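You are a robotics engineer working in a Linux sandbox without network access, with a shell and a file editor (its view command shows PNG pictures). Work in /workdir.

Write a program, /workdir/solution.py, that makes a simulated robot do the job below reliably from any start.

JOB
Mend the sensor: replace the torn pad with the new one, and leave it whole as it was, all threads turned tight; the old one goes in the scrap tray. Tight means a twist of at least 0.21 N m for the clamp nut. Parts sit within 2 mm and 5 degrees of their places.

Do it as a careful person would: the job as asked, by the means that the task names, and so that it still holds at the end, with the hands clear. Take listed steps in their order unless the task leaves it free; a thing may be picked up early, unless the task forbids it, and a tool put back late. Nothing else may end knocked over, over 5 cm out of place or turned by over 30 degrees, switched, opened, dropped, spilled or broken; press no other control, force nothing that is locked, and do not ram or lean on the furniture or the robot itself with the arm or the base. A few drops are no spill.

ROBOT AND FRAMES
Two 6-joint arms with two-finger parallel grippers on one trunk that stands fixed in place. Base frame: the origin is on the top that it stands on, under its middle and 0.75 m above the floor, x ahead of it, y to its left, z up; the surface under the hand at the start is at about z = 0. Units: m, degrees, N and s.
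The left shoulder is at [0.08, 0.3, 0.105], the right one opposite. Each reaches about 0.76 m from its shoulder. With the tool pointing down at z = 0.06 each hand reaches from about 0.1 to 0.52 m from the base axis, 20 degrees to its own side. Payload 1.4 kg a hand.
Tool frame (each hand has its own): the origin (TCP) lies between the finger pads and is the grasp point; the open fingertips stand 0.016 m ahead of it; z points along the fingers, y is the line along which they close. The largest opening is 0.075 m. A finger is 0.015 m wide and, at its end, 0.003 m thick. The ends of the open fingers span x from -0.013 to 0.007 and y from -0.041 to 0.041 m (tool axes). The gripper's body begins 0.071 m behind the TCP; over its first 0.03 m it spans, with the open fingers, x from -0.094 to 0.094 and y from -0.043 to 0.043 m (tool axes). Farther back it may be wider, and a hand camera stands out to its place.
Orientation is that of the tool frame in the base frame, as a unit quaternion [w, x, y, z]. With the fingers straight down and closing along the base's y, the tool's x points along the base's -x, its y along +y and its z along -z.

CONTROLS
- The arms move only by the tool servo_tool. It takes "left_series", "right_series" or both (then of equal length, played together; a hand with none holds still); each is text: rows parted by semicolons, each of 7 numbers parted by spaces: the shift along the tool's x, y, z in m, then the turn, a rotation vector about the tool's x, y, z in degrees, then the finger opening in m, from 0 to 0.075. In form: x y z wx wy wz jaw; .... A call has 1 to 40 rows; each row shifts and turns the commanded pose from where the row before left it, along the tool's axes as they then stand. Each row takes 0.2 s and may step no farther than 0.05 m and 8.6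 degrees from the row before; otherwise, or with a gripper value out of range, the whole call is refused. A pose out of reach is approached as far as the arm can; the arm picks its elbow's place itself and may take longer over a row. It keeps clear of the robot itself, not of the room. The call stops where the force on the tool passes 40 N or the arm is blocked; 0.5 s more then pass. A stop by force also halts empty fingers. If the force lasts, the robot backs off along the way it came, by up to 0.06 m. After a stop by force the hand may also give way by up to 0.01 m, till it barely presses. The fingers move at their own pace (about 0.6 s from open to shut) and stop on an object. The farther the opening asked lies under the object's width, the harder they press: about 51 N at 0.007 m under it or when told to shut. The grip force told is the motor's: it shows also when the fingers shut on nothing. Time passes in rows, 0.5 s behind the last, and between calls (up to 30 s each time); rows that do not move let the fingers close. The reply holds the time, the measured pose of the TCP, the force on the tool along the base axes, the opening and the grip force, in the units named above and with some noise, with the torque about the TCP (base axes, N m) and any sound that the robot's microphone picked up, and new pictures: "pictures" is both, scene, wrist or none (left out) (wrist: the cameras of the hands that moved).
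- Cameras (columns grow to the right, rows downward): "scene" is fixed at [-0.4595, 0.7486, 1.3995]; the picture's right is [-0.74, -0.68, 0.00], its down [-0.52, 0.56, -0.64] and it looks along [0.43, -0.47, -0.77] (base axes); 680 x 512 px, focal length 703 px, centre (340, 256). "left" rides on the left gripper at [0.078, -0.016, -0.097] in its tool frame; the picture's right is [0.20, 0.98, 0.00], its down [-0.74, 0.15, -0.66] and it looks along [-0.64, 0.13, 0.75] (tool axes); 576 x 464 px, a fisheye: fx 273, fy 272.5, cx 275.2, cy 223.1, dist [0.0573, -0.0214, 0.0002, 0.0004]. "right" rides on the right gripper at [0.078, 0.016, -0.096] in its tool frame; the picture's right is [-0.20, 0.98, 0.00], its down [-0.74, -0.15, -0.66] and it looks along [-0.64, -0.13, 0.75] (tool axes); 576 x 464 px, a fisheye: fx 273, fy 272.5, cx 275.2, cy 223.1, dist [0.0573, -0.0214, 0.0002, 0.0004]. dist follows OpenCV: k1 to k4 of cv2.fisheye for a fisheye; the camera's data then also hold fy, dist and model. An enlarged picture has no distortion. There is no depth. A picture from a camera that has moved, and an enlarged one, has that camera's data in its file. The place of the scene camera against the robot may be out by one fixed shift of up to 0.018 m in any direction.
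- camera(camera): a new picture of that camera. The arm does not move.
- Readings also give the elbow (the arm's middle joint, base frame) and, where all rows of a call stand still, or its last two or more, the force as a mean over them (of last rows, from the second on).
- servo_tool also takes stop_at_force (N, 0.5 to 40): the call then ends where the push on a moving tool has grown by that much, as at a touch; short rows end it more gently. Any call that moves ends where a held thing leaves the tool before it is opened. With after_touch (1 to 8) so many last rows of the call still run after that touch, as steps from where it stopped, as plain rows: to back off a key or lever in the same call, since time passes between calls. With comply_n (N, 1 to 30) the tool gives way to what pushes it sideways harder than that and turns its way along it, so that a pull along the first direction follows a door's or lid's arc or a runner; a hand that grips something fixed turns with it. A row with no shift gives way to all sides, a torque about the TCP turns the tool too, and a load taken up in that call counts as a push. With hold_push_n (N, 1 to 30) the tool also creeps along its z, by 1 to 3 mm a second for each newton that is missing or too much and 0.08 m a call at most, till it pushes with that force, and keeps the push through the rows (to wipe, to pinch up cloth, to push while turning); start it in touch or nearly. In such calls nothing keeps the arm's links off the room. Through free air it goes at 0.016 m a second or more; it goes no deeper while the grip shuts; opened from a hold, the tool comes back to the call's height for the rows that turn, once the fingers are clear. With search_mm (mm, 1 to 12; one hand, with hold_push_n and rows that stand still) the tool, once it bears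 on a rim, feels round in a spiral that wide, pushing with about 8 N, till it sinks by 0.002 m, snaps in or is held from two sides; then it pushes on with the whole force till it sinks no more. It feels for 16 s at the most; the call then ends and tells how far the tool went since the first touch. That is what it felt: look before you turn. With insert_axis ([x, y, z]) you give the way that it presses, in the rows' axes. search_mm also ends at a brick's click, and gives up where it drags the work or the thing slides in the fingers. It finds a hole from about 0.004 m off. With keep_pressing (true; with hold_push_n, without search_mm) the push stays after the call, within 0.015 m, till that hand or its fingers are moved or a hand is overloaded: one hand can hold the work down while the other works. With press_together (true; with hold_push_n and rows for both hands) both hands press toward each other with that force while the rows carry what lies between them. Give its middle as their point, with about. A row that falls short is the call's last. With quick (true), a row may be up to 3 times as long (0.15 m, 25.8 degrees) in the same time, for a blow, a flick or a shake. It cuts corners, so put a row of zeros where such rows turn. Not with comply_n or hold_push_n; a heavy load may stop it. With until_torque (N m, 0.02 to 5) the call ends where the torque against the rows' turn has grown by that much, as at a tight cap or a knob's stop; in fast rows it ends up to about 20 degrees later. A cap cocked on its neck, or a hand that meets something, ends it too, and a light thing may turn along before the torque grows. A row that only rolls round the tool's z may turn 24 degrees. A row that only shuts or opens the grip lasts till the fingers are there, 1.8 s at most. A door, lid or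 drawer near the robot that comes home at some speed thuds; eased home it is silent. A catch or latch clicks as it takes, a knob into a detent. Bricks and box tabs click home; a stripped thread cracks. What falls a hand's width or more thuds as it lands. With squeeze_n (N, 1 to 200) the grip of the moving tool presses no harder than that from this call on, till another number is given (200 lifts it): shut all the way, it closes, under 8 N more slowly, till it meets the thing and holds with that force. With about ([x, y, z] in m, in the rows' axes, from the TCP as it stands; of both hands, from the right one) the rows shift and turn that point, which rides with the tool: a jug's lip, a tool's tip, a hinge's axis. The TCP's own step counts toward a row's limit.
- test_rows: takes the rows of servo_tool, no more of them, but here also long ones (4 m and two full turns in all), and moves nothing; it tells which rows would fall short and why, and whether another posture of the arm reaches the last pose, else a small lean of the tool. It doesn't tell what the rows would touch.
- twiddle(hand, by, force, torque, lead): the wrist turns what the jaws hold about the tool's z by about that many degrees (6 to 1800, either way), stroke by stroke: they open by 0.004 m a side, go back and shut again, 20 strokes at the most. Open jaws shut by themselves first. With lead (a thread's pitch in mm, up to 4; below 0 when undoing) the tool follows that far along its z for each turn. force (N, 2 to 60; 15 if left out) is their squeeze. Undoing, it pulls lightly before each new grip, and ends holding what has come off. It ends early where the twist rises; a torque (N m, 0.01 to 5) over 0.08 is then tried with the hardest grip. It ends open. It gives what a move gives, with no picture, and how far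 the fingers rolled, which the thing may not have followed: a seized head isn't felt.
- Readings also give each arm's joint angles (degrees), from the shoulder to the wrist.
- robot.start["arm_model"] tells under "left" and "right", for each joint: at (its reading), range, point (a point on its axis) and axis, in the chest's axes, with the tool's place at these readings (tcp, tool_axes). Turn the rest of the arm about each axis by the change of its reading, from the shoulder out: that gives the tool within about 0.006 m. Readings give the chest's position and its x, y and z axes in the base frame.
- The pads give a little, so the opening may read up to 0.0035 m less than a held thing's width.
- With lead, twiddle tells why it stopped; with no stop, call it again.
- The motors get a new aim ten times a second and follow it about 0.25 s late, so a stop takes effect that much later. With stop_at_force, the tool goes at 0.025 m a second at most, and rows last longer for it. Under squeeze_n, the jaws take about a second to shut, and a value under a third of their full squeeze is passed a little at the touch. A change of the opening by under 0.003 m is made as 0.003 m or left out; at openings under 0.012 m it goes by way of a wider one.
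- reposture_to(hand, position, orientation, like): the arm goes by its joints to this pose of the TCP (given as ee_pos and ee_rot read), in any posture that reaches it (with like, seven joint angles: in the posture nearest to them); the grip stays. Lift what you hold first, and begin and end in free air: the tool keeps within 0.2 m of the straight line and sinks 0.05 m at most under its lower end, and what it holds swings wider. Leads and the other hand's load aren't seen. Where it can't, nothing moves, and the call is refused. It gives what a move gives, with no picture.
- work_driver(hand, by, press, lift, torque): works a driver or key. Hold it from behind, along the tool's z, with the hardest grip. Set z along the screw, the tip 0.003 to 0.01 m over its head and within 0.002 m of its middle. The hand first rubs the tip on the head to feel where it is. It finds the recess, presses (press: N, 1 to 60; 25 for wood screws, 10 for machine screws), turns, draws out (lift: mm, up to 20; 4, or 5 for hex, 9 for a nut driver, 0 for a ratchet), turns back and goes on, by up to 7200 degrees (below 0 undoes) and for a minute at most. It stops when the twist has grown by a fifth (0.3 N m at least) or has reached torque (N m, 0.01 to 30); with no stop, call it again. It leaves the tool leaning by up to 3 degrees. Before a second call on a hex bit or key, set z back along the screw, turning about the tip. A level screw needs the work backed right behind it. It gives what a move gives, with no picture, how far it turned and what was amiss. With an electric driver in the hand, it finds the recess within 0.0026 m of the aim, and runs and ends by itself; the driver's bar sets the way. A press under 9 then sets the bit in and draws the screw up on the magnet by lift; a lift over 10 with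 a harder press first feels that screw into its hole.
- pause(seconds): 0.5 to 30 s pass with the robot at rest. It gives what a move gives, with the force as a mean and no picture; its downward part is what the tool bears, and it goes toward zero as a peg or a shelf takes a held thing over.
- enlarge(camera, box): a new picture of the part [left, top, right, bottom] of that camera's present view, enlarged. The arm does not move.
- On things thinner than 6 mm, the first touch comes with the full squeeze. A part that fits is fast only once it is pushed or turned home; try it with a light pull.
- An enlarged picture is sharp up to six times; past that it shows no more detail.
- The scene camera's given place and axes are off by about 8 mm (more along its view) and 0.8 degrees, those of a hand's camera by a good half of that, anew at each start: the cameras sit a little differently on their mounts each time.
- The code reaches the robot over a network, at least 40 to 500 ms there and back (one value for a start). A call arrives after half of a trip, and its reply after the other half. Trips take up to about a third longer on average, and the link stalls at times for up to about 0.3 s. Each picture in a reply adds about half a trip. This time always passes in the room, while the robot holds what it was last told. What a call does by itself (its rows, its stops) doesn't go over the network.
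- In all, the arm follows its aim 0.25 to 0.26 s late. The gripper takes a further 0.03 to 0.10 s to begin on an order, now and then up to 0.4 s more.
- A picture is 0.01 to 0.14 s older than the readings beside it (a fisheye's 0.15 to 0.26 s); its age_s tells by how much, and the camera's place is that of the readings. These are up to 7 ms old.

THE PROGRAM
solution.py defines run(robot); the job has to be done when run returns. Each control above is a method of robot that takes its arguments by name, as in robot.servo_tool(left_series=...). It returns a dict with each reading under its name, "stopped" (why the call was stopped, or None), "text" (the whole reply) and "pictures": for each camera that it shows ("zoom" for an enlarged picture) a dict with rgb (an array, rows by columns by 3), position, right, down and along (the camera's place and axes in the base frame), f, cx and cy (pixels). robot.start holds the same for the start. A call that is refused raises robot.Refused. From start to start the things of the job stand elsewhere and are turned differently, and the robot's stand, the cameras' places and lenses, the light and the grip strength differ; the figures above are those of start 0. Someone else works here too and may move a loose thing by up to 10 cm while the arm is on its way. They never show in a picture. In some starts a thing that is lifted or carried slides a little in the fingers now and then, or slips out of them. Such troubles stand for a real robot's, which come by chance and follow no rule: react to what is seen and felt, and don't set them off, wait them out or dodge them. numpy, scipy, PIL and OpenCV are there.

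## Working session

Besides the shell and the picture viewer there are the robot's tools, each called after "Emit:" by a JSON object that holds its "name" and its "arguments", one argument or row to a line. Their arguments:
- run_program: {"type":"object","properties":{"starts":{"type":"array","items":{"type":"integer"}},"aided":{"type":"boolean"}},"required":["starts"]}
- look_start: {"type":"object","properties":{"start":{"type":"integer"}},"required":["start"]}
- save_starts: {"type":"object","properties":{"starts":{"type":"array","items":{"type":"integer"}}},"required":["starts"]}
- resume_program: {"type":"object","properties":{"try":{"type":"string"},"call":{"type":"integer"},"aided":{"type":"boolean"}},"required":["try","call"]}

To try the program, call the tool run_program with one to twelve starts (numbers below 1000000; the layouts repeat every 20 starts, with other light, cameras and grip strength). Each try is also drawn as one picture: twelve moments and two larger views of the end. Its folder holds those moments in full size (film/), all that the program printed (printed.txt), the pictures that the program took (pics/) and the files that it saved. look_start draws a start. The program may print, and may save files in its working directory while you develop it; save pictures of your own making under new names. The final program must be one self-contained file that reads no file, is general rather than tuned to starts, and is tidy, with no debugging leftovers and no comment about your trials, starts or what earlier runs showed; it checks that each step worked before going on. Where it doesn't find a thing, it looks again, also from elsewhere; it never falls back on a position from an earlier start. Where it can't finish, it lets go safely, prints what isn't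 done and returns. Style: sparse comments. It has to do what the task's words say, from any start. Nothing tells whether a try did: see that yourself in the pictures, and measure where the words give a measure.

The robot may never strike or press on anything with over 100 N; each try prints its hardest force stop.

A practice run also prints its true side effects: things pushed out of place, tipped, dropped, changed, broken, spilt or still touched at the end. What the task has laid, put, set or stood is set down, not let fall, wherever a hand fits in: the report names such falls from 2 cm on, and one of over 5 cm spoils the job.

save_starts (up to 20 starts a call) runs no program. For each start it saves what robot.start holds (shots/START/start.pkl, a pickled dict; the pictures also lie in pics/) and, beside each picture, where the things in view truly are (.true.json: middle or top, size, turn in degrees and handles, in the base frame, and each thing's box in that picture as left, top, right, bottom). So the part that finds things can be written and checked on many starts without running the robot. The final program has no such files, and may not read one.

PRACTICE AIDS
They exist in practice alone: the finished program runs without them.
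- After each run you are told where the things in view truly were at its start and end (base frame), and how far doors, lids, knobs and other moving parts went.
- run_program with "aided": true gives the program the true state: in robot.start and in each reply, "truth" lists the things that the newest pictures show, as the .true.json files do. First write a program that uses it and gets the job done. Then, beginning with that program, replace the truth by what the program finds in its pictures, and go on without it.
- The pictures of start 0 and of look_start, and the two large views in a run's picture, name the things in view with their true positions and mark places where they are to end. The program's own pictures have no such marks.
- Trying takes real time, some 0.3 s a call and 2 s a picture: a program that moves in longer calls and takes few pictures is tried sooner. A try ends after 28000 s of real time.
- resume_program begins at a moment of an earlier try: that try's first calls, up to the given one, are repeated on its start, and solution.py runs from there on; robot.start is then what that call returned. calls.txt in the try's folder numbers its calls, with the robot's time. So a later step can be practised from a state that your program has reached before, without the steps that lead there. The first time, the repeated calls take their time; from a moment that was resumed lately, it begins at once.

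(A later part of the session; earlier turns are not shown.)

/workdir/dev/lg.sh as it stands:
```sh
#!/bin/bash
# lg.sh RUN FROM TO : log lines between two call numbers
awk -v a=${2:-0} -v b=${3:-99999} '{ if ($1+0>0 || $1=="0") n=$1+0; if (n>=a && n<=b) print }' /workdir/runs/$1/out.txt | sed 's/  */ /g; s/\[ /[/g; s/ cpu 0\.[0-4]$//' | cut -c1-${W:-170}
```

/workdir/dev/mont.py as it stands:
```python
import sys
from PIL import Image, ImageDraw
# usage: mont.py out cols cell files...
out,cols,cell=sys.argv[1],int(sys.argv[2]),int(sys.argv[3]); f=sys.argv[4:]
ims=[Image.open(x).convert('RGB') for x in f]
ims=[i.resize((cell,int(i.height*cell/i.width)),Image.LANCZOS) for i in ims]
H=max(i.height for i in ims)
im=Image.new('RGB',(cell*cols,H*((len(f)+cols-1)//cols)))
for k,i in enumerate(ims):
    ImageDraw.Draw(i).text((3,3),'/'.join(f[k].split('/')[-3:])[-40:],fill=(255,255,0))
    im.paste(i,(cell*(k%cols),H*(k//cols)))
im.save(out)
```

Emit:
{"name": "run_program", "arguments": {
  "starts": [1,4,6,8,10,18],
  "aided": true
}}

```text
start 1: the program ran to its end; ended at 506 s after 276 calls; force stops 11, the hardest at 46 N; side effects: none; picture: runs/019_start1/film.png
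truly, at the start (base frame, m): touch sensor middle [0.265, 0.044, 0.032], turned -73.0 degrees; pad middle [0.337, 0.244, 0.017], turned 40.0 degrees; clamp frame middle [0.265, 0.044, 0.052], turned -73.0 degrees; clamp nut middle [0.252, 0.087, 0.063], turned -73.0 degrees; clamp nut middle [0.279, 0.0, 0.063], turned -73.0 degrees; torn pad middle [0.265, 0.044, 0.052], turned -73.0 degrees; scrap top [0.369, -0.233, 0.004], turned -106.0 degrees; kitting board middle [0.373, 0.248, 0.004], turned -90.0 degrees; scrap tray middle [0.369, -0.233, 0.013], turned -106.0 degrees; small white box middle [0.531, 0.401, 0.034], turned -90.0 degrees; leaflet middle [0.565, 0.089, 0.133], turned -91.0 degrees; violet test lamp middle [0.486, -0.536, 0.042], turned 142.0 degrees; test lamp switch middle [0.467, -0.561, 0.03], turned to 7.0 degrees (shut -7.0, open 7.0); tracker power switch middle [0.495, -0.7, 0.051], turned to -7.0 degrees (shut -7.0, open 7.0); mailer box lid middle [0.79, -0.097, 0.075], turned to -0.0 degrees (shut 0.0, open 125.0)
truly, at the end (base frame, m): touch sensor middle [0.266, 0.044, 0.032], turned -73.0 degrees; pad middle [0.337, 0.244, 0.017], turned 40.0 degrees; clamp frame middle [0.266, 0.044, 0.052], turned -73.0 degrees; clamp nut middle [0.26, 0.143, 0.008], turned 87.0 degrees; clamp nut middle [0.279, 0.0, 0.063], turned -73.0 degrees; torn pad middle [0.266, 0.044, 0.052], turned -73.0 degrees; scrap top [0.369, -0.233, 0.004], turned -106.0 degrees; kitting board middle [0.373, 0.248, 0.004], turned -90.0 degrees; grey lead middle [0.126, -0.644, 0.011]; scrap tray middle [0.369, -0.233, 0.013], turned -106.0 degrees; test lamp switch middle [0.467, -0.561, 0.03], turned to 7.0 degrees (shut -7.0, open 7.0); grey plug middle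 [0.028, -0.62, 0.015], turned -90.0 degrees; violet test lamp middle [0.486, -0.536, 0.042], turned 142.0 degrees; leaflet middle [0.565, 0.089, 0.133], turned -91.0 degrees; grey plug middle [0.028, -0.668, 0.015], turned -90.0 degrees; yellow lead middle [0.125, -0.738, 0.011]
truly, parts that move: test lamp switch turns from -7 (shut) to 7 (open) degrees: 7 at the start, 7 to 7 on the way, 7 at the end; tracker power switch turns from -7 (shut) to 7 (open) degrees: -7 at the start, -7 to -7 on the way, -7 at the end; mailer box lid turns from 0 (shut) to 125 (open) degrees: -0 at the start, -0 to -0 on the way, -0 at the end; log key slides from 0 (shut) to 5 (open) mm: -0 at the start, -0 to -0 on the way, -0 at the end
CRASH

start 4: the program ran to its end; ended at 936 s after 504 calls; force stops 0; side effects: none; picture: runs/019_start4/film.png
truly, at the start (base frame, m): touch sensor middle [0.214, 0.164, 0.032], turned -100.0 degrees; pad middle [0.311, 0.461, 0.009], turned -9.0 degrees; clamp frame middle [0.214, 0.164, 0.052], turned -100.0 degrees; clamp nut middle [0.222, 0.21, 0.063], turned -100.0 degrees; clamp nut middle [0.206, 0.119, 0.063], turned -100.0 degrees; torn pad middle [0.214, 0.164, 0.052], turned -100.0 degrees; scrap top [0.322, -0.265, 0.004], turned -83.0 degrees; kitting board middle [0.385, 0.35, 0.004], turned -107.0 degrees; scrap tray middle [0.322, -0.265, 0.013], turned -83.0 degrees; small white box middle [0.531, 0.451, 0.034], turned -90.0 degrees; violet test lamp middle [0.486, -0.486, 0.042], turned 142.0 degrees; test lamp switch middle [0.467, -0.511, 0.03], turned to 7.0 degrees (shut -7.0, open 7.0); leaflet middle [0.539, -0.023, 0.133], turned -95.0 degrees; tracker power switch middle [0.495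, -0.65, 0.051], turned to -7.0 degrees (shut -7.0, open 7.0); grey lead middle [0.126, -0.594, 0.011]; log key middle [0.495, -0.7, 0.048], slid to -0.0 (shut 0.0, open 0.005)
truly, at the end (base frame, m): touch sensor middle [0.215, 0.165, 0.032], turned -100.0 degrees; pad middle [0.311, 0.461, 0.009], turned -9.0 degrees; clamp frame middle [0.215, 0.165, 0.052], turned -100.0 degrees; clamp nut middle [0.266, 0.206, 0.023], turned 154.0 degrees; clamp nut middle [0.207, 0.119, 0.063], turned -100.0 degrees; torn pad middle [0.215, 0.165, 0.052], turned -100.0 degrees; scrap top [0.322, -0.265, 0.004], turned -83.0 degrees; grey lead middle [0.126, -0.594, 0.011]; kitting board middle [0.385, 0.35, 0.004], turned -107.0 degrees; scrap tray middle [0.322, -0.265, 0.013], turned -83.0 degrees; grey plug middle [0.028, -0.57, 0.015], turned -90.0 degrees; test lamp switch middle [0.467, -0.511, 0.03], turned to 7.0 degrees (shut -7.0, open 7.0); grey plug middle [0.028, -0.618, 0.015], turned -90.0 degrees; violet test lamp middle [0.486, -0.486, 0.042], turned 142.0 degrees; yellow lead middle [0.125, -0.688, 0.011]; yellow plug middle [0.028, -0.664, 0.015], turned -90.0 degrees
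truly, parts that move: test lamp switch turns from -7 (shut) to 7 (open) degrees: 7 at the start, 7 to 7 on the way, 7 at the end; tracker power switch turns from -7 (shut) to 7 (open) degrees: -7 at the start, -7 to -7 on the way, -7 at the end; log key slides from 0 (shut) to 5 (open) mm: -0 at the start, -0 to -0 on the way, -0 at the end; table scale tare button slides from 0 (shut) to 2 (open) mm: -0 at the start, -0 to -0 on the way, -0 at the end

start 6: the program ran to its end; ended at 1273 s after 524 calls; force stops 0; side effects: none; picture: runs/019_start6/film.png
truly, at the start (base frame, m): touch sensor middle [0.319, -0.09, 0.032], turned -130.0 degrees; pad middle [0.415, 0.252, 0.017], turned -113.0 degrees; clamp frame middle [0.319, -0.09, 0.052], turned -130.0 degrees; clamp nut middle [0.349, -0.054, 0.063], turned -130.0 degrees; clamp nut middle [0.29, -0.125, 0.063], turned -130.0 degrees; torn pad middle [0.319, -0.09, 0.052], turned -130.0 degrees; scrap top [0.319, -0.322, 0.004], turned -66.0 degrees; scrap tray middle [0.319, -0.322, 0.013], turned -66.0 degrees; kitting board middle [0.384, 0.197, 0.004], turned -79.0 degrees; small white box middle [0.531, 0.351, 0.034], turned -90.0 degrees; leaflet middle [0.547, -0.122, 0.133], turned -85.0 degrees; violet test lamp middle [0.486, -0.586, 0.042], turned 142.0 degrees; test lamp switch middle [0.467, -0.611, 0.03], turned to 7.0 degrees (shut -7.0, open 7.0); table scale tare button middle [0.244, 0.62, 0.019], slid to -0.0 (shut 0.0, open 0.002); table scale middle [0.33, 0.675, 0.009], turned -90.0 degrees; mailer box lid middle [0.79, -0.147, 0.075], turned to -0.0 degrees (shut 0.0, open 125.0)
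truly, at the end (base frame, m): touch sensor middle [0.319, -0.09, 0.032], turned -130.0 degrees; pad middle [0.415, 0.252, 0.017], turned -113.0 degrees; clamp frame middle [0.319, -0.09, 0.052], turned -130.0 degrees; clamp nut middle [0.29, -0.125, 0.063], turned -130.0 degrees; torn pad middle [0.319, -0.09, 0.052], turned -130.0 degrees; scrap top [0.319, -0.322, 0.004], turned -66.0 degrees; scrap tray middle [0.319, -0.322, 0.013], turned -66.0 degrees; table scale tare button middle [0.244, 0.62, 0.019], slid to -0.0 (shut 0.0, open 0.002); grey lead middle [0.126, -0.694, 0.011]; table scale middle [0.33, 0.675, 0.009], turned -90.0 degrees; grey plug middle [0.028, -0.67, 0.015], turned -90.0 degrees; kitting board middle [0.384, 0.197, 0.004], turned -79.0 degrees; test lamp switch middle [0.467, -0.611, 0.03], turned to 7.0 degrees (shut -7.0, open 7.0); small white box middle [0.531, 0.351, 0.034], turned -90.0 degrees; violet test lamp middle [0.486, -0.586, 0.042], turned 142.0 degrees; grey plug middle [0.028, -0.718, 0.015], turned -90.0 degrees
truly, parts that move: test lamp switch turns from -7 (shut) to 7 (open) degrees: 7 at the start, 7 to 7 on the way, 7 at the end; table scale tare button slides from 0 (shut) to 2 (open) mm: -0 at the start, -0 to -0 on the way, -0 at the end; mailer box lid turns from 0 (shut) to 125 (open) degrees: -0 at the start, -0 to -0 on the way, -0 at the end; tracker power switch turns from -7 (shut) to 7 (open) degrees: -7 at the start, -7 to -7 on the way, -7 at the end

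start 8: the program ran to its end; ended at 716 s after 365 calls; force stops 0; side effects: none; picture: runs/019_start8/film.png
truly, at the start (base frame, m): touch sensor middle [0.304, -0.062, 0.032], turned -71.0 degrees; pad middle [0.4, 0.158, 0.016], turned -72.0 degrees; clamp frame middle [0.304, -0.062, 0.052], turned -71.0 degrees; clamp nut middle [0.289, -0.018, 0.063], turned -71.0 degrees; clamp nut middle [0.319, -0.105, 0.063], turned -71.0 degrees; torn pad middle [0.304, -0.062, 0.052], turned -71.0 degrees; scrap top [0.351, -0.289, 0.004], turned -92.0 degrees; scrap tray middle [0.351, -0.289, 0.013], turned -92.0 degrees; kitting board middle [0.331, 0.225, 0.004], turned -84.0 degrees; small white box middle [0.531, 0.351, 0.034], turned -90.0 degrees; leaflet middle [0.546, -0.112, 0.133], turned -95.0 degrees; violet test lamp middle [0.486, -0.586, 0.042], turned 142.0 degrees; test lamp switch middle [0.467, -0.611, 0.03], turned to 7.0 degrees (shut -7.0, open 7.0); table scale tare button middle [0.244, 0.62, 0.019], slid to -0.0 (shut 0.0, open 0.002); table scale middle [0.33, 0.675, 0.009], turned -90.0 degrees; mailer box lid middle [0.79, -0.147, 0.075], turned to -0.0 degrees (shut 0.0, open 125.0)
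truly, at the end (base frame, m): touch sensor middle [0.304, -0.062, 0.032], turned -71.0 degrees; pad middle [0.4, 0.158, 0.016], turned -72.0 degrees; clamp frame middle [0.304, -0.062, 0.052], turned -71.0 degrees; clamp nut middle [0.289, -0.019, 0.063], turned -71.0 degrees; clamp nut middle [0.189, -0.1, 0.008], turned 8.0 degrees; torn pad middle [0.305, -0.062, 0.052], turned -71.0 degrees; scrap top [0.351, -0.296, 0.004], turned -93.0 degrees; table scale tare button middle [0.244, 0.62, 0.019], slid to -0.0 (shut 0.0, open 0.002); scrap tray middle [0.351, -0.296, 0.013], turned -93.0 degrees; kitting board middle [0.331, 0.225, 0.004], turned -84.0 degrees; table scale middle [0.33, 0.675, 0.009], turned -90.0 degrees; grey lead middle [0.126, -0.694, 0.011]; test lamp switch middle [0.467, -0.611, 0.03], turned to 7.0 degrees (shut -7.0, open 7.0); violet test lamp middle [0.486, -0.586, 0.042], turned 142.0 degrees; grey plug middle [0.028, -0.67, 0.015], turned -90.0 degrees; small white box middle [0.531, 0.351, 0.034], turned -90.0 degrees
truly, parts that move: test lamp switch turns from -7 (shut) to 7 (open) degrees: 7 at the start, 7 to 7 on the way, 7 at the end; table scale tare button slides from 0 (shut) to 2 (open) mm: -0 at the start, -0 to -0 on the way, -0 at the end; mailer box lid turns from 0 (shut) to 125 (open) degrees: -0 at the start, -0 to -0 on the way, -0 at the end

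start 10: the program ran to its end; ended at 698 s after 381 calls; force stops 0; side effects: none; picture: runs/019_start10/film.png
truly, at the start (base frame, m): touch sensor middle [0.279, 0.006, 0.032], turned -32.0 degrees; pad middle [0.278, 0.362, 0.017], turned -130.0 degrees; clamp frame middle [0.279, 0.006, 0.052], turned -32.0 degrees; clamp nut middle [0.24, 0.03, 0.063], turned -32.0 degrees; clamp nut middle [0.318, -0.018, 0.063], turned -32.0 degrees; torn pad middle [0.279, 0.006, 0.052], turned -32.0 degrees; scrap top [0.346, -0.21, 0.004], turned -106.0 degrees; kitting board middle [0.294, 0.311, 0.004], turned -124.0 degrees; scrap tray middle [0.346, -0.21, 0.013], turned -106.0 degrees; small white box middle [0.481, 0.451, 0.034], turned -90.0 degrees; leaflet middle [0.519, 0.127, 0.133], turned -91.0 degrees; violet test lamp middle [0.436, -0.486, 0.042], turned 142.0 degrees; test lamp switch middle [0.417, -0.511, 0.03], turned to 7.0 degrees (shut -7.0, open 7.0); tracker power switch middle [0.445, -0.65, 0.051], turned to -7.0 degrees (shut -7.0, open 7.0); blue marker box middle [0.665, -0.57, 0.034], turned -102.0 degrees; log key middle [0.445, -0.7, 0.048], slid to -0.0 (shut 0.0, open 0.005)
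truly, at the end (base frame, m): touch sensor middle [0.279, 0.006, 0.032], turned -32.0 degrees; pad middle [0.268, 0.366, 0.017], turned -133.0 degrees; clamp frame middle [0.279, 0.006, 0.052], turned -32.0 degrees; clamp nut middle [0.36, 0.132, 0.008], turned 118.0 degrees; clamp nut middle [0.318, -0.018, 0.063], turned -32.0 degrees; torn pad middle [0.279, 0.006, 0.052], turned -32.0 degrees; scrap top [0.346, -0.21, 0.004], turned -106.0 degrees; kitting board middle [0.282, 0.314, 0.004], turned -127.0 degrees; test lamp switch middle [0.417, -0.511, 0.03], turned to 7.0 degrees (shut -7.0, open 7.0); violet test lamp middle [0.436, -0.486, 0.042], turned 142.0 degrees; grey lead middle [0.076, -0.594, 0.011]; small white box middle [0.481, 0.451, 0.034], turned -90.0 degrees; scrap tray middle [0.346, -0.21, 0.013], turned -106.0 degrees; tracker power switch middle [0.445, -0.65, 0.051], turned to -7.0 degrees (shut -7.0, open 7.0); grey plug middle [-0.022, -0.57, 0.015], turned -90.0 degrees; yellow lead middle [0.075, -0.688, 0.011]
truly, parts that move: test lamp switch turns from -7 (shut) to 7 (open) degrees: 7 at the start, 7 to 7 on the way, 7 at the end; tracker power switch turns from -7 (shut) to 7 (open) degrees: -7 at the start, -7 to -7 on the way, -7 at the end; log key slides from 0 (shut) to 5 (open) mm: -0 at the start, -0 to -0 on the way, -0 at the end; calibration key slides from 0 (shut) to 5 (open) mm: -0 at the start, -0 to -0 on the way, -0 at the end; table scale tare button slides from 0 (shut) to 2 (open) mm: -0 at the start, -0 to -0 on the way, -0 at the end; record key slides from 0 (shut) to 5 (open) mm: -0 at the start, -0 to -0 on the way, -0 at the end

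start 18: the program ran to its end; ended at 616 s after 315 calls; force stops 0; side effects: none; picture: runs/019_start18/film.png
truly, at the start (base frame, m): touch sensor middle [0.287, 0.086, 0.032], turned -146.0 degrees; pad middle [0.378, 0.377, 0.009], turned -23.0 degrees; clamp frame middle [0.287, 0.086, 0.052], turned -146.0 degrees; clamp nut middle [0.324, 0.112, 0.063], turned -146.0 degrees; clamp nut middle [0.249, 0.06, 0.063], turned -146.0 degrees; torn pad middle [0.287, 0.086, 0.052], turned -146.0 degrees; scrap top [0.319, -0.299, 0.004], turned -98.0 degrees; kitting board middle [0.377, 0.273, 0.004], turned -90.0 degrees; scrap tray middle [0.319, -0.299, 0.013], turned -98.0 degrees; small white box middle [0.481, 0.401, 0.034], turned -90.0 degrees; leaflet middle [0.507, -0.102, 0.133], turned -90.0 degrees; violet test lamp middle [0.436, -0.536, 0.042], turned 142.0 degrees; test lamp switch middle [0.417, -0.561, 0.03], turned to 7.0 degrees (shut -7.0, open 7.0); mailer box lid middle [0.74, -0.097, 0.075], turned to -0.0 degrees (shut 0.0, open 125.0); tracker power switch middle [0.445, -0.7, 0.051], turned to -7.0 degrees (shut -7.0, open 7.0); blue marker box middle [0.665, -0.62, 0.034], turned -102.0 degrees
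truly, at the end (base frame, m): touch sensor middle [0.287, 0.086, 0.032], turned -145.0 degrees; pad middle [0.378, 0.377, 0.009], turned -23.0 degrees; clamp frame middle [0.287, 0.086, 0.052], turned -145.0 degrees; clamp nut middle [0.25, 0.209, 0.008], turned -134.0 degrees; clamp nut middle [0.249, 0.06, 0.063], turned -145.0 degrees; torn pad middle [0.287, 0.086, 0.052], turned -145.0 degrees; scrap top [0.319, -0.299, 0.004], turned -98.0 degrees; scrap tray middle [0.319, -0.299, 0.013], turned -98.0 degrees; test lamp switch middle [0.417, -0.561, 0.03], turned to 7.0 degrees (shut -7.0, open 7.0); kitting board middle [0.377, 0.273, 0.004], turned -90.0 degrees; violet test lamp middle [0.436, -0.536, 0.042], turned 142.0 degrees; small white box middle [0.481, 0.401, 0.034], turned -90.0 degrees; grey lead middle [0.076, -0.644, 0.011]; table scale middle [0.28, 0.725, 0.009], turned -90.0 degrees; grey plug middle [-0.022, -0.62, 0.015], turned -90.0 degrees; tracker power switch middle [0.445, -0.7, 0.051], turned to -7.0 degrees (shut -7.0, open 7.0)
truly, parts that move: test lamp switch turns from -7 (shut) to 7 (open) degrees: 7 at the start, 7 to 7 on the way, 7 at the end; mailer box lid turns from 0 (shut) to 125 (open) degrees: -0 at the start, -0 to -0 on the way, -0 at the end; tracker power switch turns from -7 (shut) to 7 (open) degrees: -7 at the start, -7 to -7 on the way, -7 at the end; table scale tare button slides from 0 (shut) to 2 (open) mm: -0 at the start, -0 to -0 on the way, -0 at the end; log key slides from 0 (shut) to 5 (open) mm: -0 at the start, -0 to -0 on the way, -0 at the end
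```

```bash
cd /workdir; for s in 1 4 6 8 10 18; do echo "--- $s"; grep -E "===|TRUTH|Looking|FAILED|Error|stand_up|dropped" runs/019_start$s/out.txt | cut -c1-170; done
```

```text
--- 1
 125  232.0 === DROP 0 sensor 15
dropped: the clamp nut slipped out of the fingers
 140  263.6 TRUTH [([0.157, 0.037, 0.008], 0), ([0.279, 0.0, 0.063], 0)]
 144  268.7 === RECOVERED in 5 s [163.3 46.2 0.4 y-0.0 t0.7]
 145  268.7 TRUTH [([0.157, 0.037, 0.008], 0), ([0.279, 0.0, 0.063], 0)]
 145  268.7 === DROP 1 table 36
Looking again: the left hand met something
dropped: the clamp nut slipped out of the fingers
 171  320.8 TRUTH [([0.26, 0.143, 0.008], 180), ([0.279, 0.0, 0.063], 0)]
 175  325.2 === RECOVERED in 4 s [267.6 154.2 -3.9 y-0.0 t1.0]
 176  325.2 TRUTH [([0.26, 0.143, 0.008], 180), ([0.279, 0.0, 0.063], 0)]
 176  325.2 === DROP 2 sensor 15
Looking again: the left hand met something
Looking again: the left arm was stopped: stopped in row 3 (left hand): the force on the tool passed its limit at 45 N (the readings are from after the stop); the commande
Looking again: the left arm was stopped: stopped in row 2 (left hand): the force on the tool passed its limit at 45 N (the readings are from after the stop); the commande
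Looking again: the left arm was stopped: stopped in row 3 (left hand): the force on the tool passed its limit at 46 N (the readings are from after the stop); the commande
Looking again: the left arm was stopped: stopped in row 4 (left hand): the force on the tool passed its limit at 44 N (the readings are from after the stop); the commande
Looking again: the left arm was stopped: stopped in row 3 (left hand): the force on the tool passed its limit at 46 N (the readings are from after the stop); the commande
Looking again: the left arm was stopped: stopped in row 3 (left hand): the force on the tool passed its limit at 45 N (the readings are from after the stop); the commande
Looking again: the left arm was stopped: stopped in row 3 (left hand): the force on the tool passed its limit at 45 N (the readings are from after the stop); the commande
Looking again: the left arm was stopped: stopped in row 3 (left hand): the force on the tool passed its limit at 45 N (the readings are from after the stop); the commande
Looking again: the left arm was stopped: stopped in row 3 (left hand): the force on the tool passed its limit at 46 N (the readings are from after the stop); the commande
Looking again: the left arm was stopped: stopped in row 3 (left hand): the force on the tool passed its limit at 46 N (the readings are from after the stop); the commande
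Looking again: the clamp nut lies otherwise than it did
Looking again: the clamp nut is not where it was
Looking again: the left hand met something
Looking again: the left arm was stopped: stopped in row 3 (left hand): the force on the tool passed its limit at 46 N (the readings are from after the stop); the commande
Looking again: the clamp nut lies otherwise than it did
--- 4
 138  258.8 === DROP 0 sensor 0
dropped: the clamp nut slipped out of the fingers
 153  281.5 TRUTH [([0.266, 0.206, 0.023], 0), ([0.207, 0.119, 0.063], 0)]
 163  294.9 stand_up clamp nut+
Looking again: the clamp nut is not where it was
 185  335.2 stand_up clamp nut+
Looking again: the clamp nut is not where it was
 207  380.2 stand_up clamp nut+
Looking again: the clamp nut is not where it was
 229  422.9 stand_up clamp nut+
Looking again: the clamp nut is not where it was
 251  463.7 stand_up clamp nut+
Looking again: the clamp nut is not where it was
 273  505.9 stand_up clamp nut+
Looking again: the clamp nut is not where it was
 295  545.0 stand_up clamp nut+
Looking again: the clamp nut is not where it was
 317  587.0 stand_up clamp nut+
Looking again: the clamp nut is not where it was
 339  629.3 stand_up clamp nut+
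Looking again: the clamp nut is not where it was
 361  672.3 stand_up clamp nut+
Looking again: the clamp nut is not where it was
 383  713.9 stand_up clamp nut+
Looking again: the clamp nut is not where it was
 405  753.3 stand_up clamp nut+
Looking again: the clamp nut is not where it was
 427  792.2 stand_up clamp nut+
Looking again: the clamp nut is not where it was
 449  835.4 stand_up clamp nut+
Looking again: the clamp nut is not where it was
 471  876.4 stand_up clamp nut+
Looking again: the clamp nut is not where it was
 493  914.9 stand_up clamp nut+
Looking again: the clamp nut is not where it was
FAILED: too many
 500  928.6 TRUTH [([0.266, 0.206, 0.023], 0), ([0.207, 0.119, 0.063], 0)]
--- 6
 129  289.8 === DROP 0 sensor 0
dropped: the clamp nut slipped out of the fingers
 144  326.6 TRUTH [([0.233, 0.012, 0.008], 180), ([0.29, -0.125, 0.063], 0)]
 149  332.1 === RECOVERED in 6 s [244.3 13.5 -3.0 y0.0 t0.8]
 150  332.1 TRUTH [([0.233, 0.012, 0.008], 180), ([0.29, -0.125, 0.063], 0)]
 150  332.1 === DROP 1 table 36
Looking again: the left hand met something
dropped: the clamp nut slipped out of the fingers
 173  391.4 TRUTH [([0.159, 0.004, 0.008], 0), ([0.29, -0.125, 0.063], 0)]
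 178  397.8 === RECOVERED in 6 s [167.0 12.8 4.8 y119.5 t4.9]
 179  397.8 TRUTH [([0.159, 0.004, 0.008], 0), ([0.29, -0.125, 0.063], 0)]
 179  397.8 === DROP 2 sensor 15
dropped: the clamp nut slipped out of the fingers
 193  444.1 TRUTH [([0.423, 0.016, 0.008], 180), ([0.29, -0.125, 0.063], 0)]
 198  448.2 stand_up clamp nut+
Looking again: the clamp nut is not where it was
 229  533.2 stand_up clamp nut+
Looking again: the clamp nut is not where it was
 260  612.1 stand_up clamp nut+
Looking again: the clamp nut is not where it was
 291  692.2 stand_up clamp nut+
Looking again: the clamp nut is not where it was
 322  773.9 stand_up clamp nut+
Looking again: the clamp nut is not where it was
 340  825.1 stand_up clamp nut+
Looking again: the clamp nut is not where it was
 359  866.9 stand_up clamp nut+
Looking again: the clamp nut is not where it was
 381  919.3 stand_up clamp nut+
Looking again: the clamp nut is not where it was
 392  948.2 stand_up clamp nut+
Looking again: the clamp nut is not where it was
 403  978.9 stand_up clamp nut+
Looking again: the clamp nut is not where it was
 414 1008.7 stand_up clamp nut+
Looking again: the clamp nut is not where it was
FAILED: the clamp nut is nowhere to be seen
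 521 1256.5 TRUTH [([0.29, -0.125, 0.063], 0)]
--- 8
 127  252.7 === DROP 0 sensor 0
dropped: the clamp nut slipped out of the fingers
 143  278.3 TRUTH [([0.289, -0.019, 0.063], 0), ([0.306, -0.123, 0.063], 0)]
 148  282.3 stand_up clamp nut-
 183  334.9 === RECOVERED in 57 s [184.3 -104.0 2.2 y-0.2 t0.3]
 184  334.9 TRUTH [([0.289, -0.019, 0.063], 0), ([0.189, -0.103, 0.008], 0)]
 184  334.9 === DROP 1 table 36
dropped: the clamp nut slipped out of the fingers
 199  365.8 TRUTH [([0.289, -0.019, 0.063], 0), ([0.134, -0.064, 0.008], 180)]
 203  372.2 === RECOVERED in 6 s [131.2 -69.2 -0.2 y174.3 t2.7]
 204  372.2 TRUTH [([0.289, -0.019, 0.063], 0), ([0.134, -0.064, 0.008], 180)]
 204  372.2 === DROP 2 sensor 0
Looking again: the clamp nut lies otherwise than it did
dropped: the clamp nut slipped out of the fingers
 225  437.9 TRUTH [([0.289, -0.019, 0.063], 0), ([0.285, -0.122, 0.023], 180)]
 236  461.6 stand_up clamp nut-
Looking again: the clamp nut is not where it was
 249  487.8 stand_up clamp nut-
 291  563.4 === RECOVERED in 126 s [190.7 -149.2 5.1 y17.1 t12.1]
 292  563.4 TRUTH [([0.289, -0.019, 0.063], 0), ([0.193, -0.151, 0.008], 0)]
 292  563.4 === DROP 3 table -36
dropped: the clamp nut slipped out of the fingers
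 307  601.2 TRUTH [([0.289, -0.019, 0.063], 0), ([0.241, -0.189, 0.008], 0)]
 311  609.4 === RECOVERED in 8 s [237.5 -192.2 0.5 y-0.0 t0.9]
 312  609.4 TRUTH [([0.289, -0.019, 0.063], 0), ([0.241, -0.189, 0.008], 0)]
 312  609.4 === DROP 4 sensor 0
dropped: the clamp nut slipped out of the fingers
 325  641.1 TRUTH [([0.289, -0.019, 0.063], 0), ([0.366, -0.196, 0.014], 90)]
 331  646.7 stand_up clamp nut-
 360  702.9 === RECOVERED in 62 s [187.3 -99.5 5.8 y87.5 t10.0]
 361  702.9 TRUTH [([0.289, -0.019, 0.063], 0), ([0.189, -0.1, 0.008], 0)]
--- 10
 123  233.0 === DROP 0 sensor 0
dropped: the clamp nut slipped out of the fingers
 142  262.2 TRUTH [([0.312, 0.168, 0.008], 180), ([0.318, -0.018, 0.063], 0)]
 152  275.8 stand_up clamp nut+
Looking again: the clamp nut is not where it was
 163  301.4 stand_up clamp nut+
 191  355.2 === RECOVERED in 93 s [345.2 140.3 3.6 y-1.0 t1.6]
 192  355.2 TRUTH [([0.355, 0.151, 0.008], 0), ([0.318, -0.018, 0.063], 0)]
 192  355.2 === DROP 1 table 36
dropped: the clamp nut slipped out of the fingers
 207  381.6 TRUTH [([0.39, 0.135, 0.008], 180), ([0.318, -0.018, 0.063], 0)]
 212  386.8 stand_up clamp nut+
Looking again: the clamp nut is not where it was
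 235  433.0 stand_up clamp nut+
Looking again: the fingers did not close on the clamp nut
 247  461.2 stand_up clamp nut+
 280  511.1 === RECOVERED in 130 s [254.0 174.1 3.1 y0.3 t3.4]
 281  511.1 TRUTH [([0.266, 0.182, 0.008], 0), ([0.318, -0.018, 0.063], 0)]
 281  511.1 === DROP 2 sensor 15
dropped: the clamp nut slipped out of the fingers
 295  543.1 TRUTH [([0.151, -0.007, 0.008], 0), ([0.318, -0.018, 0.063], 0)]
 299  548.4 === RECOVERED in 5 s [140.8 -10.8 -1.2 y-0.0 t0.2]
 300  548.4 TRUTH [([0.151, -0.007, 0.008], 0), ([0.318, -0.018, 0.063], 0)]
 300  548.4 === DROP 3 table 36
dropped: the clamp nut slipped out of the fingers
 314  586.4 TRUTH [([0.227, -0.081, 0.008], 0), ([0.318, -0.018, 0.063], 0)]
 319  591.2 === RECOVERED in 5 s [218.5 -90.6 -1.5 y0.0 t0.9]
 320  591.2 TRUTH [([0.227, -0.081, 0.008], 0), ([0.318, -0.018, 0.063], 0)]
 320  591.2 === DROP 4 sensor 0
dropped: the clamp nut slipped out of the fingers
 333  619.9 TRUTH [([0.23, -0.021, 0.023], 0), ([0.318, -0.018, 0.063], 0)]
 337  624.3 stand_up clamp nut+
 376  687.4 === RECOVERED in 68 s [351.1 124.0 -0.8 y30.0 t0.5]
 377  687.4 TRUTH [([0.36, 0.132, 0.008], 0), ([0.318, -0.018, 0.063], 0)]
--- 18
 126  264.9 === DROP 0 sensor 15
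dropped: the clamp nut slipped out of the fingers
 140  293.4 TRUTH [([0.398, 0.159, 0.008], 0), ([0.249, 0.06, 0.063], 0)]
 145  298.4 === RECOVERED in 5 s [386.6 152.8 -2.5 y0.0 t0.8]
 146  298.4 TRUTH [([0.398, 0.159, 0.008], 0), ([0.249, 0.06, 0.063], 0)]
 146  298.4 === DROP 1 table 36
dropped: the clamp nut slipped out of the fingers
 160  338.5 TRUTH [([0.246, 0.182, 0.008], 0), ([0.249, 0.06, 0.063], 0)]
 164  345.1 === RECOVERED in 7 s [235.4 179.7 0.2 y0.0 t0.2]
 165  345.1 TRUTH [([0.246, 0.182, 0.008], 0), ([0.249, 0.06, 0.063], 0)]
 165  345.1 === DROP 2 sensor 0
dropped: the clamp nut slipped out of the fingers
 182  380.1 TRUTH [([0.303, 0.123, 0.063], 0), ([0.249, 0.06, 0.063], 0)]
 187  384.6 stand_up clamp nut+
 219  439.1 === RECOVERED in 59 s [241.7 203.2 -0.4 y29.1 t0.5]
 220  439.1 TRUTH [([0.251, 0.208, 0.008], 0), ([0.249, 0.06, 0.063], 0)]
 220  439.1 === DROP 3 table -36
dropped: the clamp nut slipped out of the fingers
 237  472.9 TRUTH [([0.246, 0.183, 0.008], 0), ([0.249, 0.06, 0.063], 0)]
 242  479.6 === RECOVERED in 7 s [236.2 177.5 0.9 y-0.0 t0.7]
 243  479.6 TRUTH [([0.246, 0.183, 0.008], 0), ([0.249, 0.06, 0.063], 0)]
 243  479.6 === DROP 4 sensor 15
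dropped: the clamp nut slipped out of the fingers
 256  510.5 TRUTH [([0.31, 0.126, 0.063], 0), ([0.249, 0.06, 0.063], 0)]
 261  516.1 stand_up clamp nut+
Looking again: the clamp nut slipped out of the fingers
 279  550.0 stand_up clamp nut+
 310  605.0 === RECOVERED in 94 s [240.7 204.4 -0.3 y59.9 t0.2]
 311  605.0 TRUTH [([0.25, 0.209, 0.008], 0), ([0.249, 0.06, 0.063], 0)]
```

```bash
cd /workdir; W=190 dev/lg.sh 019_start1 160 200; W=190 dev/lg.sh 019_start4 153 186;  W=190 dev/lg.sh 019_start6 193 230; tail -12 runs/019_start1/out.txt
```

```text
 165 309.4 settle [161.8 43.1 17.8 y-109.6 t179.3] 0.0008 -> at [161.5 42.3 18.2 y0.2 t0.7] lag [0.6 2.3 0.9 1.2 -0.5 0.3] w 44.9 F [1.7 -1. -1.6] M [-0.03 0.04 -0.05]
 166 310.6 grip 24.0 at [161.8 42.4 18.5 y0.1 t0.6] lag [0.3 2.1 0.6 1.2 -0.4 0.4] w 26.7 F [-0.7 1.9 0.1] M [-0.08 0.05 0.02]
dropped: the clamp nut slipped out of the fingers
 171 320.8 TRUTH [([0.26, 0.143, 0.008], 180), ([0.279, 0.0, 0.063], 0)]
 171 320.8 find clamp nut+ [0.24 0.18]
 175 325.2 see l clamp nut+ 12 q 0.83 n 90 innov [4.7 -3. -11.4 0.5 0.9 -0. ] [267.6 154.2 -3.9 y-0.0 t1.0] cpu 0.8
 175 325.2 === RECOVERED in 4 s [267.6 154.2 -3.9 y-0.0 t1.0]
 176 325.2 TRUTH [([0.26, 0.143, 0.008], 180), ([0.279, 0.0, 0.063], 0)]
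 176 325.2 === DROP 2 sensor 15
 176 325.2 plan clamp nut+ (left,right) -> (left,[267.9 154.0 15.1 y35.1 t179.0],0.0275) 
 176 325.2 take clamp nut+ left [267.9 154.0 15.1 y35.1 t179.0] 0.0275
 179 338.0 see l clamp nut+ 8 q 0.77 n 80 innov [2.6 -3.2 -1.4 0.6 -0. 0. ] [270.2 151.1 -5.4 y-0.0 t1.4] cpu 0.8
 181 340.7 see l clamp nut+ 8 q 0.74 n 109 innov [-0.9 -0.6 0.7 0.4 -0.2 -0. ] [269.3 150.6 -4.6 y-0.0 t1.6] cpu 0.7
Looking again: the left hand met something
 183 344.9 plan clamp nut+ (left,right) -> (left,[269.6 150.1 14.4 y-130.7 t178.4],0.0275) 
 183 344.9 take clamp nut+ left [269.6 150.1 14.4 y-130.7 t178.4] 0.0275
 187 354.8 see l clamp nut+ 8 q 0.82 n 89 innov [-1. -0.9 -1.9 -0.3 -0. 0. ] [268.3 149.7 -6.5 y-0.0 t1.4] cpu 0.9
 189 357.7 see l clamp nut+ 8 q 0.81 n 87 innov [-0.5 -0.9 -0.7 -0.2 0. 0. ] [267.8 148.8 -7.3 y-0.0 t1.2] cpu 1.0
Looking again: the left arm was stopped: stopped in row 3 (left hand): the force on the tool passed its limit at 45 N (the readings are from after the stop); the commanded pose is now the me
 191 361.9 plan clamp nut+ (left,right) -> (left,[268.0 148.4 11.7 y-114.0 t178.8],0.0275) 
 191 361.9 take clamp nut+ left [268.0 148.4 11.7 y-114.0 t178.8] 0.0275
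 193 364.2 see l clamp nut+ 8 q 0.75 n 81 innov [-0.6 0.2 0.8 -0.3 -0.4 -0. ] [267.3 148.9 -6.5 y-0.0 t0.8] cpu 0.9
 195 366.8 see l clamp nut+ 8 q 0.83 n 89 innov [0.4 0. -1.3 -0.1 0.1 0. ] [267.7 148.9 -7.8 y-0.0 t0.7] cpu 0.9
Looking again: the left arm was stopped: stopped in row 2 (left hand): the force on the tool passed its limit at 45 N (the readings are from after the stop); the commanded pose is now the me
 197 370.9 plan clamp nut+ (left,right) -> (left,[267.8 148.7 11.2 y-126.6 t179.3],0.0275) 
 197 370.9 take clamp nut+ left [267.8 148.7 11.2 y-126.6 t179.3] 0.0275
 199 373.1 see l clamp nut+ 8 q 0.81 n 87 innov [-0.1 -0.1 1. -0.2 -0. 0. ] [267.7 148.8 -6.8 y-0.0 t0.5] cpu 1.0
 153 281.5 TRUTH [([0.266, 0.206, 0.023], 0), ([0.207, 0.119, 0.063], 0)]
 153 281.5 find clamp nut+ [0.28 0.21]
 157 284.8 see l clamp nut+ 12 q 0.96 n 103 innov [-1.2 -0.8 -1.8 -1. 0.3 -0. ] [218.2 128.7 55.2 y-0.0 t1.1]
 158 284.8 see l clamp nut+ 12 q 0.00 n 0 NONE
 159 284.8 see l clamp nut+ 12 q 0.49 n 53 NONE cpu 0.9
 160 284.8 see l clamp nut+ 12 q 0.57 n 64 NONE cpu 0.8
 163 294.9 see l clamp nut+ 12 q 0.97 n 82 innov [-0.6 -0.1 6.2 0.6 -1.2 -0. ] [278.6 213.0 13.7 y-0.0 t1.4]
 163 294.9 stand_up clamp nut+
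 163 294.9 plan clamp nut+ (left,right) -> (left,[278.2 212.8 32.7 y54.6 t178.6],0.0275) 
 163 294.9 find_room left (left) clamp nut+
 165 304.7 plan clamp nut+ (left,right) -> (left,[278.2 212.8 32.7 y54.6 t178.6],0.0275) 
 165 304.7 take clamp nut+ left [278.2 212.8 32.7 y54.6 t178.6] 0.0275
 168 309.8 see l clamp nut+ 8 q 0.94 n 29 NONE
 169 309.8 see l clamp nut+ 20 q 1.00 n 32 NONE
Looking again: the clamp nut is not where it was
 169 309.8 find clamp nut+ [0.28 0.21]
 173 314.3 see l clamp nut+ 12 q 0.97 n 105 innov [-0.9 -1.1 -1.4 -1.2 0.5 0. ] [216.8 127.3 55.6 y0.0 t1.3]
 174 314.3 see l clamp nut+ 12 q 0.00 n 0 NONE
 175 314.3 see l clamp nut+ 12 q 0.41 n 43 NONE cpu 1.0
 176 314.3 see l clamp nut+ 12 q 0.22 n 37 NONE cpu 0.9
 179 324.8 see l clamp nut+ 12 q 0.26 n 20 NONE cpu 0.5
 180 324.8 see l clamp nut+ 12 q 0.47 n 69 NONE cpu 0.9
 181 324.8 see l clamp nut+ 12 q 0.28 n 30 NONE cpu 0.6
 182 324.8 see l clamp nut+ 12 q 0.00 n 0 NONE
 185 335.2 see l clamp nut+ 12 q 0.97 n 83 innov [-0.3 0.1 6.2 1.2 -1.3 0. ] [278.9 213.1 13.7 y0.0 t1.7]
 185 335.2 stand_up clamp nut+
 185 335.2 plan clamp nut+ (left,right) -> (left,[278.5 212.7 32.7 y85.0 t178.3],0.0275) 
 185 335.2 find_room left (left) clamp nut+
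 193 444.1 TRUTH [([0.423, 0.016, 0.008], 180), ([0.29, -0.125, 0.063], 0)]
 193 444.1 find clamp nut+ [0.38 -0.01]
 197 448.2 see r clamp nut+ 12 q 0.98 n 104 innov [-0. 0.4 -0.4 -1. -0.1 0. ] [301.6 -119.7 56.6 y0.0 t1.0]
 198 448.2 see r clamp nut+ 12 q 0.76 n 107 innov [-5. 3.9 9.1 0.7 1.3 0. ] [428.5 19.3 19.4 y56.8 t178.5] cpu 1.1
 198 448.2 stand_up clamp nut+
 198 448.2 plan clamp nut+ (left,right) -> (left,[418.3 22.7 22.4 y-20.0 t142.0],0.0275) 
 198 448.2 find_room left (left) clamp nut+
 201 471.1 plan clamp nut+ (left,right) -> (left,[418.3 22.7 22.4 y-20.0 t142.0],0.0275) 
 201 471.1 take clamp nut+ left [418.3 22.7 22.4 y-20.0 t142.0] 0.0275
 204 479.8 see l clamp nut+ 8 q 0.65 n 86 NONE cpu 1.0
 205 479.8 see l clamp nut+ 20 q 0.66 n 86 NONE cpu 0.9
Looking again: the clamp nut is not where it was
 205 479.8 find clamp nut+ [0.43 0.02]
 209 487.8 see l clamp nut+ 12 q 0.91 n 102 innov [2.1 -6. -4.1 0.4 1. 0. ] [301.2 -116.1 52.9 y0.0 t1.1] cpu 0.9
 210 487.8 see l clamp nut+ 12 q 0.68 n 96 NONE cpu 0.9
 211 487.8 see l clamp nut+ 12 q 0.38 n 46 NONE cpu 1.0
 212 487.8 see l clamp nut+ 12 q 0.49 n 69 NONE cpu 0.9
 215 500.9 see l clamp nut+ 12 q 0.98 n 109 innov [1.6 -5.1 -3.6 0.3 0.8 0. ] [301.0 -115.9 53.4 y0.0 t0.9]
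 216 500.9 see l clamp nut+ 12 q 0.72 n 103 NONE cpu 1.0
 217 500.9 see l clamp nut+ 12 q 0.27 n 30 NONE cpu 0.7
 218 500.9 see l clamp nut+ 12 q 0.00 n 0 NONE
 221 515.1 see l clamp nut+ 12 q 0.67 n 91 NONE cpu 0.7
 222 515.1 see l clamp nut+ 12 q 0.43 n 65 NONE cpu 0.8
 223 515.1 see l clamp nut+ 12 q 0.51 n 62 NONE cpu 0.9
 224 515.1 see l clamp nut+ 12 q 0.35 n 27 NONE cpu 0.5
 228 533.2 see r clamp nut+ 12 q 0.96 n 103 innov [0.3 -0. -2.8 0. 0. 0. ] [302.5 -122.0 54.2 y0.0 t0.1]
 229 533.2 see r clamp nut+ 12 q 0.77 n 110 innov [-7. 10. 12.3 1.5 2. 0. ] [429.8 14.4 16.2 y73.4 t177.5] cpu 0.7
 229 533.2 stand_up clamp nut+
 229 533.2 plan clamp nut+ (left,right) -> (left,[419.7 17.6 18.9 y-20.0 t142.0],0.0275) 
 229 533.2 find_room left (left) clamp nut+
Looking again: the clamp nut lies otherwise than it did
Traceback (most recent call last):
  File "/workdir/dev/harness.py", line 38, in go
    try: fn(Proxy(robot,load('/workdir/runs/'+replay)[:upto+1] if replay else ()))
         ~~^^^^^^^^^^^^^^^^^^^^^^^^^^^^^^^^^^^^^^^^^^^^^^^^^^^^^^^^^^^^^^^^^^^^^^^
  File "/workdir/dev/drops.py", line 36, in run
    until(job,lambda:job.holder(nut),take)
    ~~~~~^^^^^^^^^^^^^^^^^^^^^^^^^^^^^^^^^
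  File "/workdir/dev/drops.py", line 16, in until
    raise Failed('too many')
sol.Failed: too many
real 502 s
```

```bash
cd /workdir; r=runs/019_start; python dev/mont.py dev/z.png 4 480 ${r}1/s0175.jpg ${r}1/s0181.jpg ${r}6/s0198.jpg ${r}6/s0204.jpg ${r}4/s0163.jpg ${r}4/s0168.jpg ${r}8/s0236.jpg ${r}10/s0212.jpg; W=190 dev/lg.sh 019_start10 142 192
```

```text
 142 262.2 TRUTH [([0.312, 0.168, 0.008], 180), ([0.318, -0.018, 0.063], 0)]
 142 262.2 find clamp nut+ [0.24 0.03]
 146 265.2 see l clamp nut+ 12 q 0.92 n 98 innov [2.4 -2.4 -4.6 0.4 0.2 0. ] [308.3 -23.9 52.4 y0.0 t0.5] cpu 0.9
 147 265.2 see l clamp nut+ 12 q 0.76 n 111 NONE cpu 1.1
 148 265.2 see l clamp nut+ 12 q 0.00 n 0 NONE
 149 265.2 see l clamp nut+ 12 q 0.72 n 76 NONE cpu 0.7
 152 275.8 see l clamp nut+ 12 q 0.86 n 128 innov [-7.2 2.4 10.2 -0.1 1.5 -0. ] [297.9 162.8 18.3 y-8.1 t178.5] cpu 0.9
 152 275.8 stand_up clamp nut+
 152 275.8 plan clamp nut+ (left,right) -> (left,[299.4 173.1 21.2 y-100.0 t142.0],0.0275) 
 152 275.8 find_room left (left) clamp nut+
 154 286.6 plan clamp nut+ (left,right) -> (left,[299.4 173.1 21.2 y-100.0 t142.0],0.0275) 
 154 286.6 take clamp nut+ left [299.4 173.1 21.2 y-100.0 t142.0] 0.0275
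 157 293.6 see l clamp nut+ 8 q 0.71 n 96 NONE cpu 1.0
 158 293.6 see l clamp nut+ 20 q 0.70 n 97 NONE cpu 1.0
Looking again: the clamp nut is not where it was
 158 293.6 find clamp nut+ [0.3 0.16]
 162 301.4 see l clamp nut+ 12 q 0.95 n 105 innov [2.4 -6.6 -5.4 0.9 0.5 -0. ] [310.1 -23.4 51.6 y-0.0 t1.0]
 163 301.4 see l clamp nut+ 12 q 0.76 n 110 innov [-6.6 -2. 14.1 -1.2 -1.3 -0. ] [302.1 163.6 14.4 y85.2 t178.3] cpu 0.6
 163 301.4 stand_up clamp nut+
 163 301.4 plan clamp nut+ (left,right) -> (left,[304.2 174.1 17.3 y-100.0 t142.0],0.0275) 
 163 301.4 find_room left (left) clamp nut+
 165 311.6 plan clamp nut+ (left,right) -> (left,[304.2 174.1 17.3 y-100.0 t142.0],0.0275) 
 165 311.6 take clamp nut+ left [304.2 174.1 17.3 y-100.0 t142.0] 0.0275
 168 318.7 see l clamp nut+ 8 q 0.71 n 92 NONE cpu 1.0
 169 318.7 see l clamp nut+ 20 q 0.80 n 105 innov [-1.1 -3. 1.3 -0. 1.9 0. ] [303.8 160.6 13.1 y-126.1 t178.6] cpu 1.0
 171 322.9 see l clamp nut+ 8 q 0.75 n 100 innov [0.7 2. -0.9 -0.5 -0.3 -0. ] [303.1 162.5 14.0 y-161.3 t178.2] cpu 1.0
 173 326.9 settle [304.8 173.1 16.9 y-100.0 t142.0] 0.0008 -> at [304.3 173.2 16.6 y-100.1 t38.4] lag [0.9 -0.3 -0.1 -0. -0.4 0.6] w 44.7 F [3.2 0.3 3.7] M [0.1 0.17 -0.04]
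 174 327.9 grip 24.0 at [303.6 173.6 16.4 y-99.8 t38.4] lag [1.6 -0.7 0.2 -0.1 -0.6 0.4] w 26.5 F [-3.5 0.2 3. ] M [0.04 0.04 -0.05]
 174 327.9 park left (left)
 174 327.9 set_down left (0.3465,0.117,0)
 177 338.3 hover left (0.3465,0.117,0) 0.038 -> [350.0 126.8 15.5 y-29.6 t96.0] tool [351.6 127.1 64.7 y69.9 t44.0]
 178 338.3 see l clamp nut+ 4 q 0.83 n 81 innov [1.5 -2.9 0.8 1.2 -0.4 -0. ] [349.8 126.5 50.1 y-31.6 t98.1] cpu 0.9
 181 344.7 hover left (0.3465,0.117,0) 0.016 -> [344.8 127.3 15.5 y-1.0 t96.0] tool [344.9 128.9 45.6 y100.1 t45.1]
 187 350.9 feel -1 0.035 -> True at [344.2 129.2 37.5 y99.5 t45.1] lag [0.7 -0.3 -4. 0. -0.1 0.7] w 26.5 F [-1.9 0.9 8.7] M [0.91 0.38 -0.01]
 187 350.9 release left
 191 355.2 see l clamp nut+ 8 q 0.90 n 90 innov [4.3 -5.5 -27.1 -96. -16.6 0. ] [345.2 140.3 3.6 y-1.0 t1.6] cpu 0.7
 191 355.2 === RECOVERED in 93 s [345.2 140.3 3.6 y-1.0 t1.6]
 192 355.2 TRUTH [([0.355, 0.151, 0.008], 0), ([0.318, -0.018, 0.063], 0)]
 192 355.2 === DROP 1 table 36
 192 355.2 take clamp nut+ left [346.5 147.5 23.8 y80.0 t144.0] 0.0275
```

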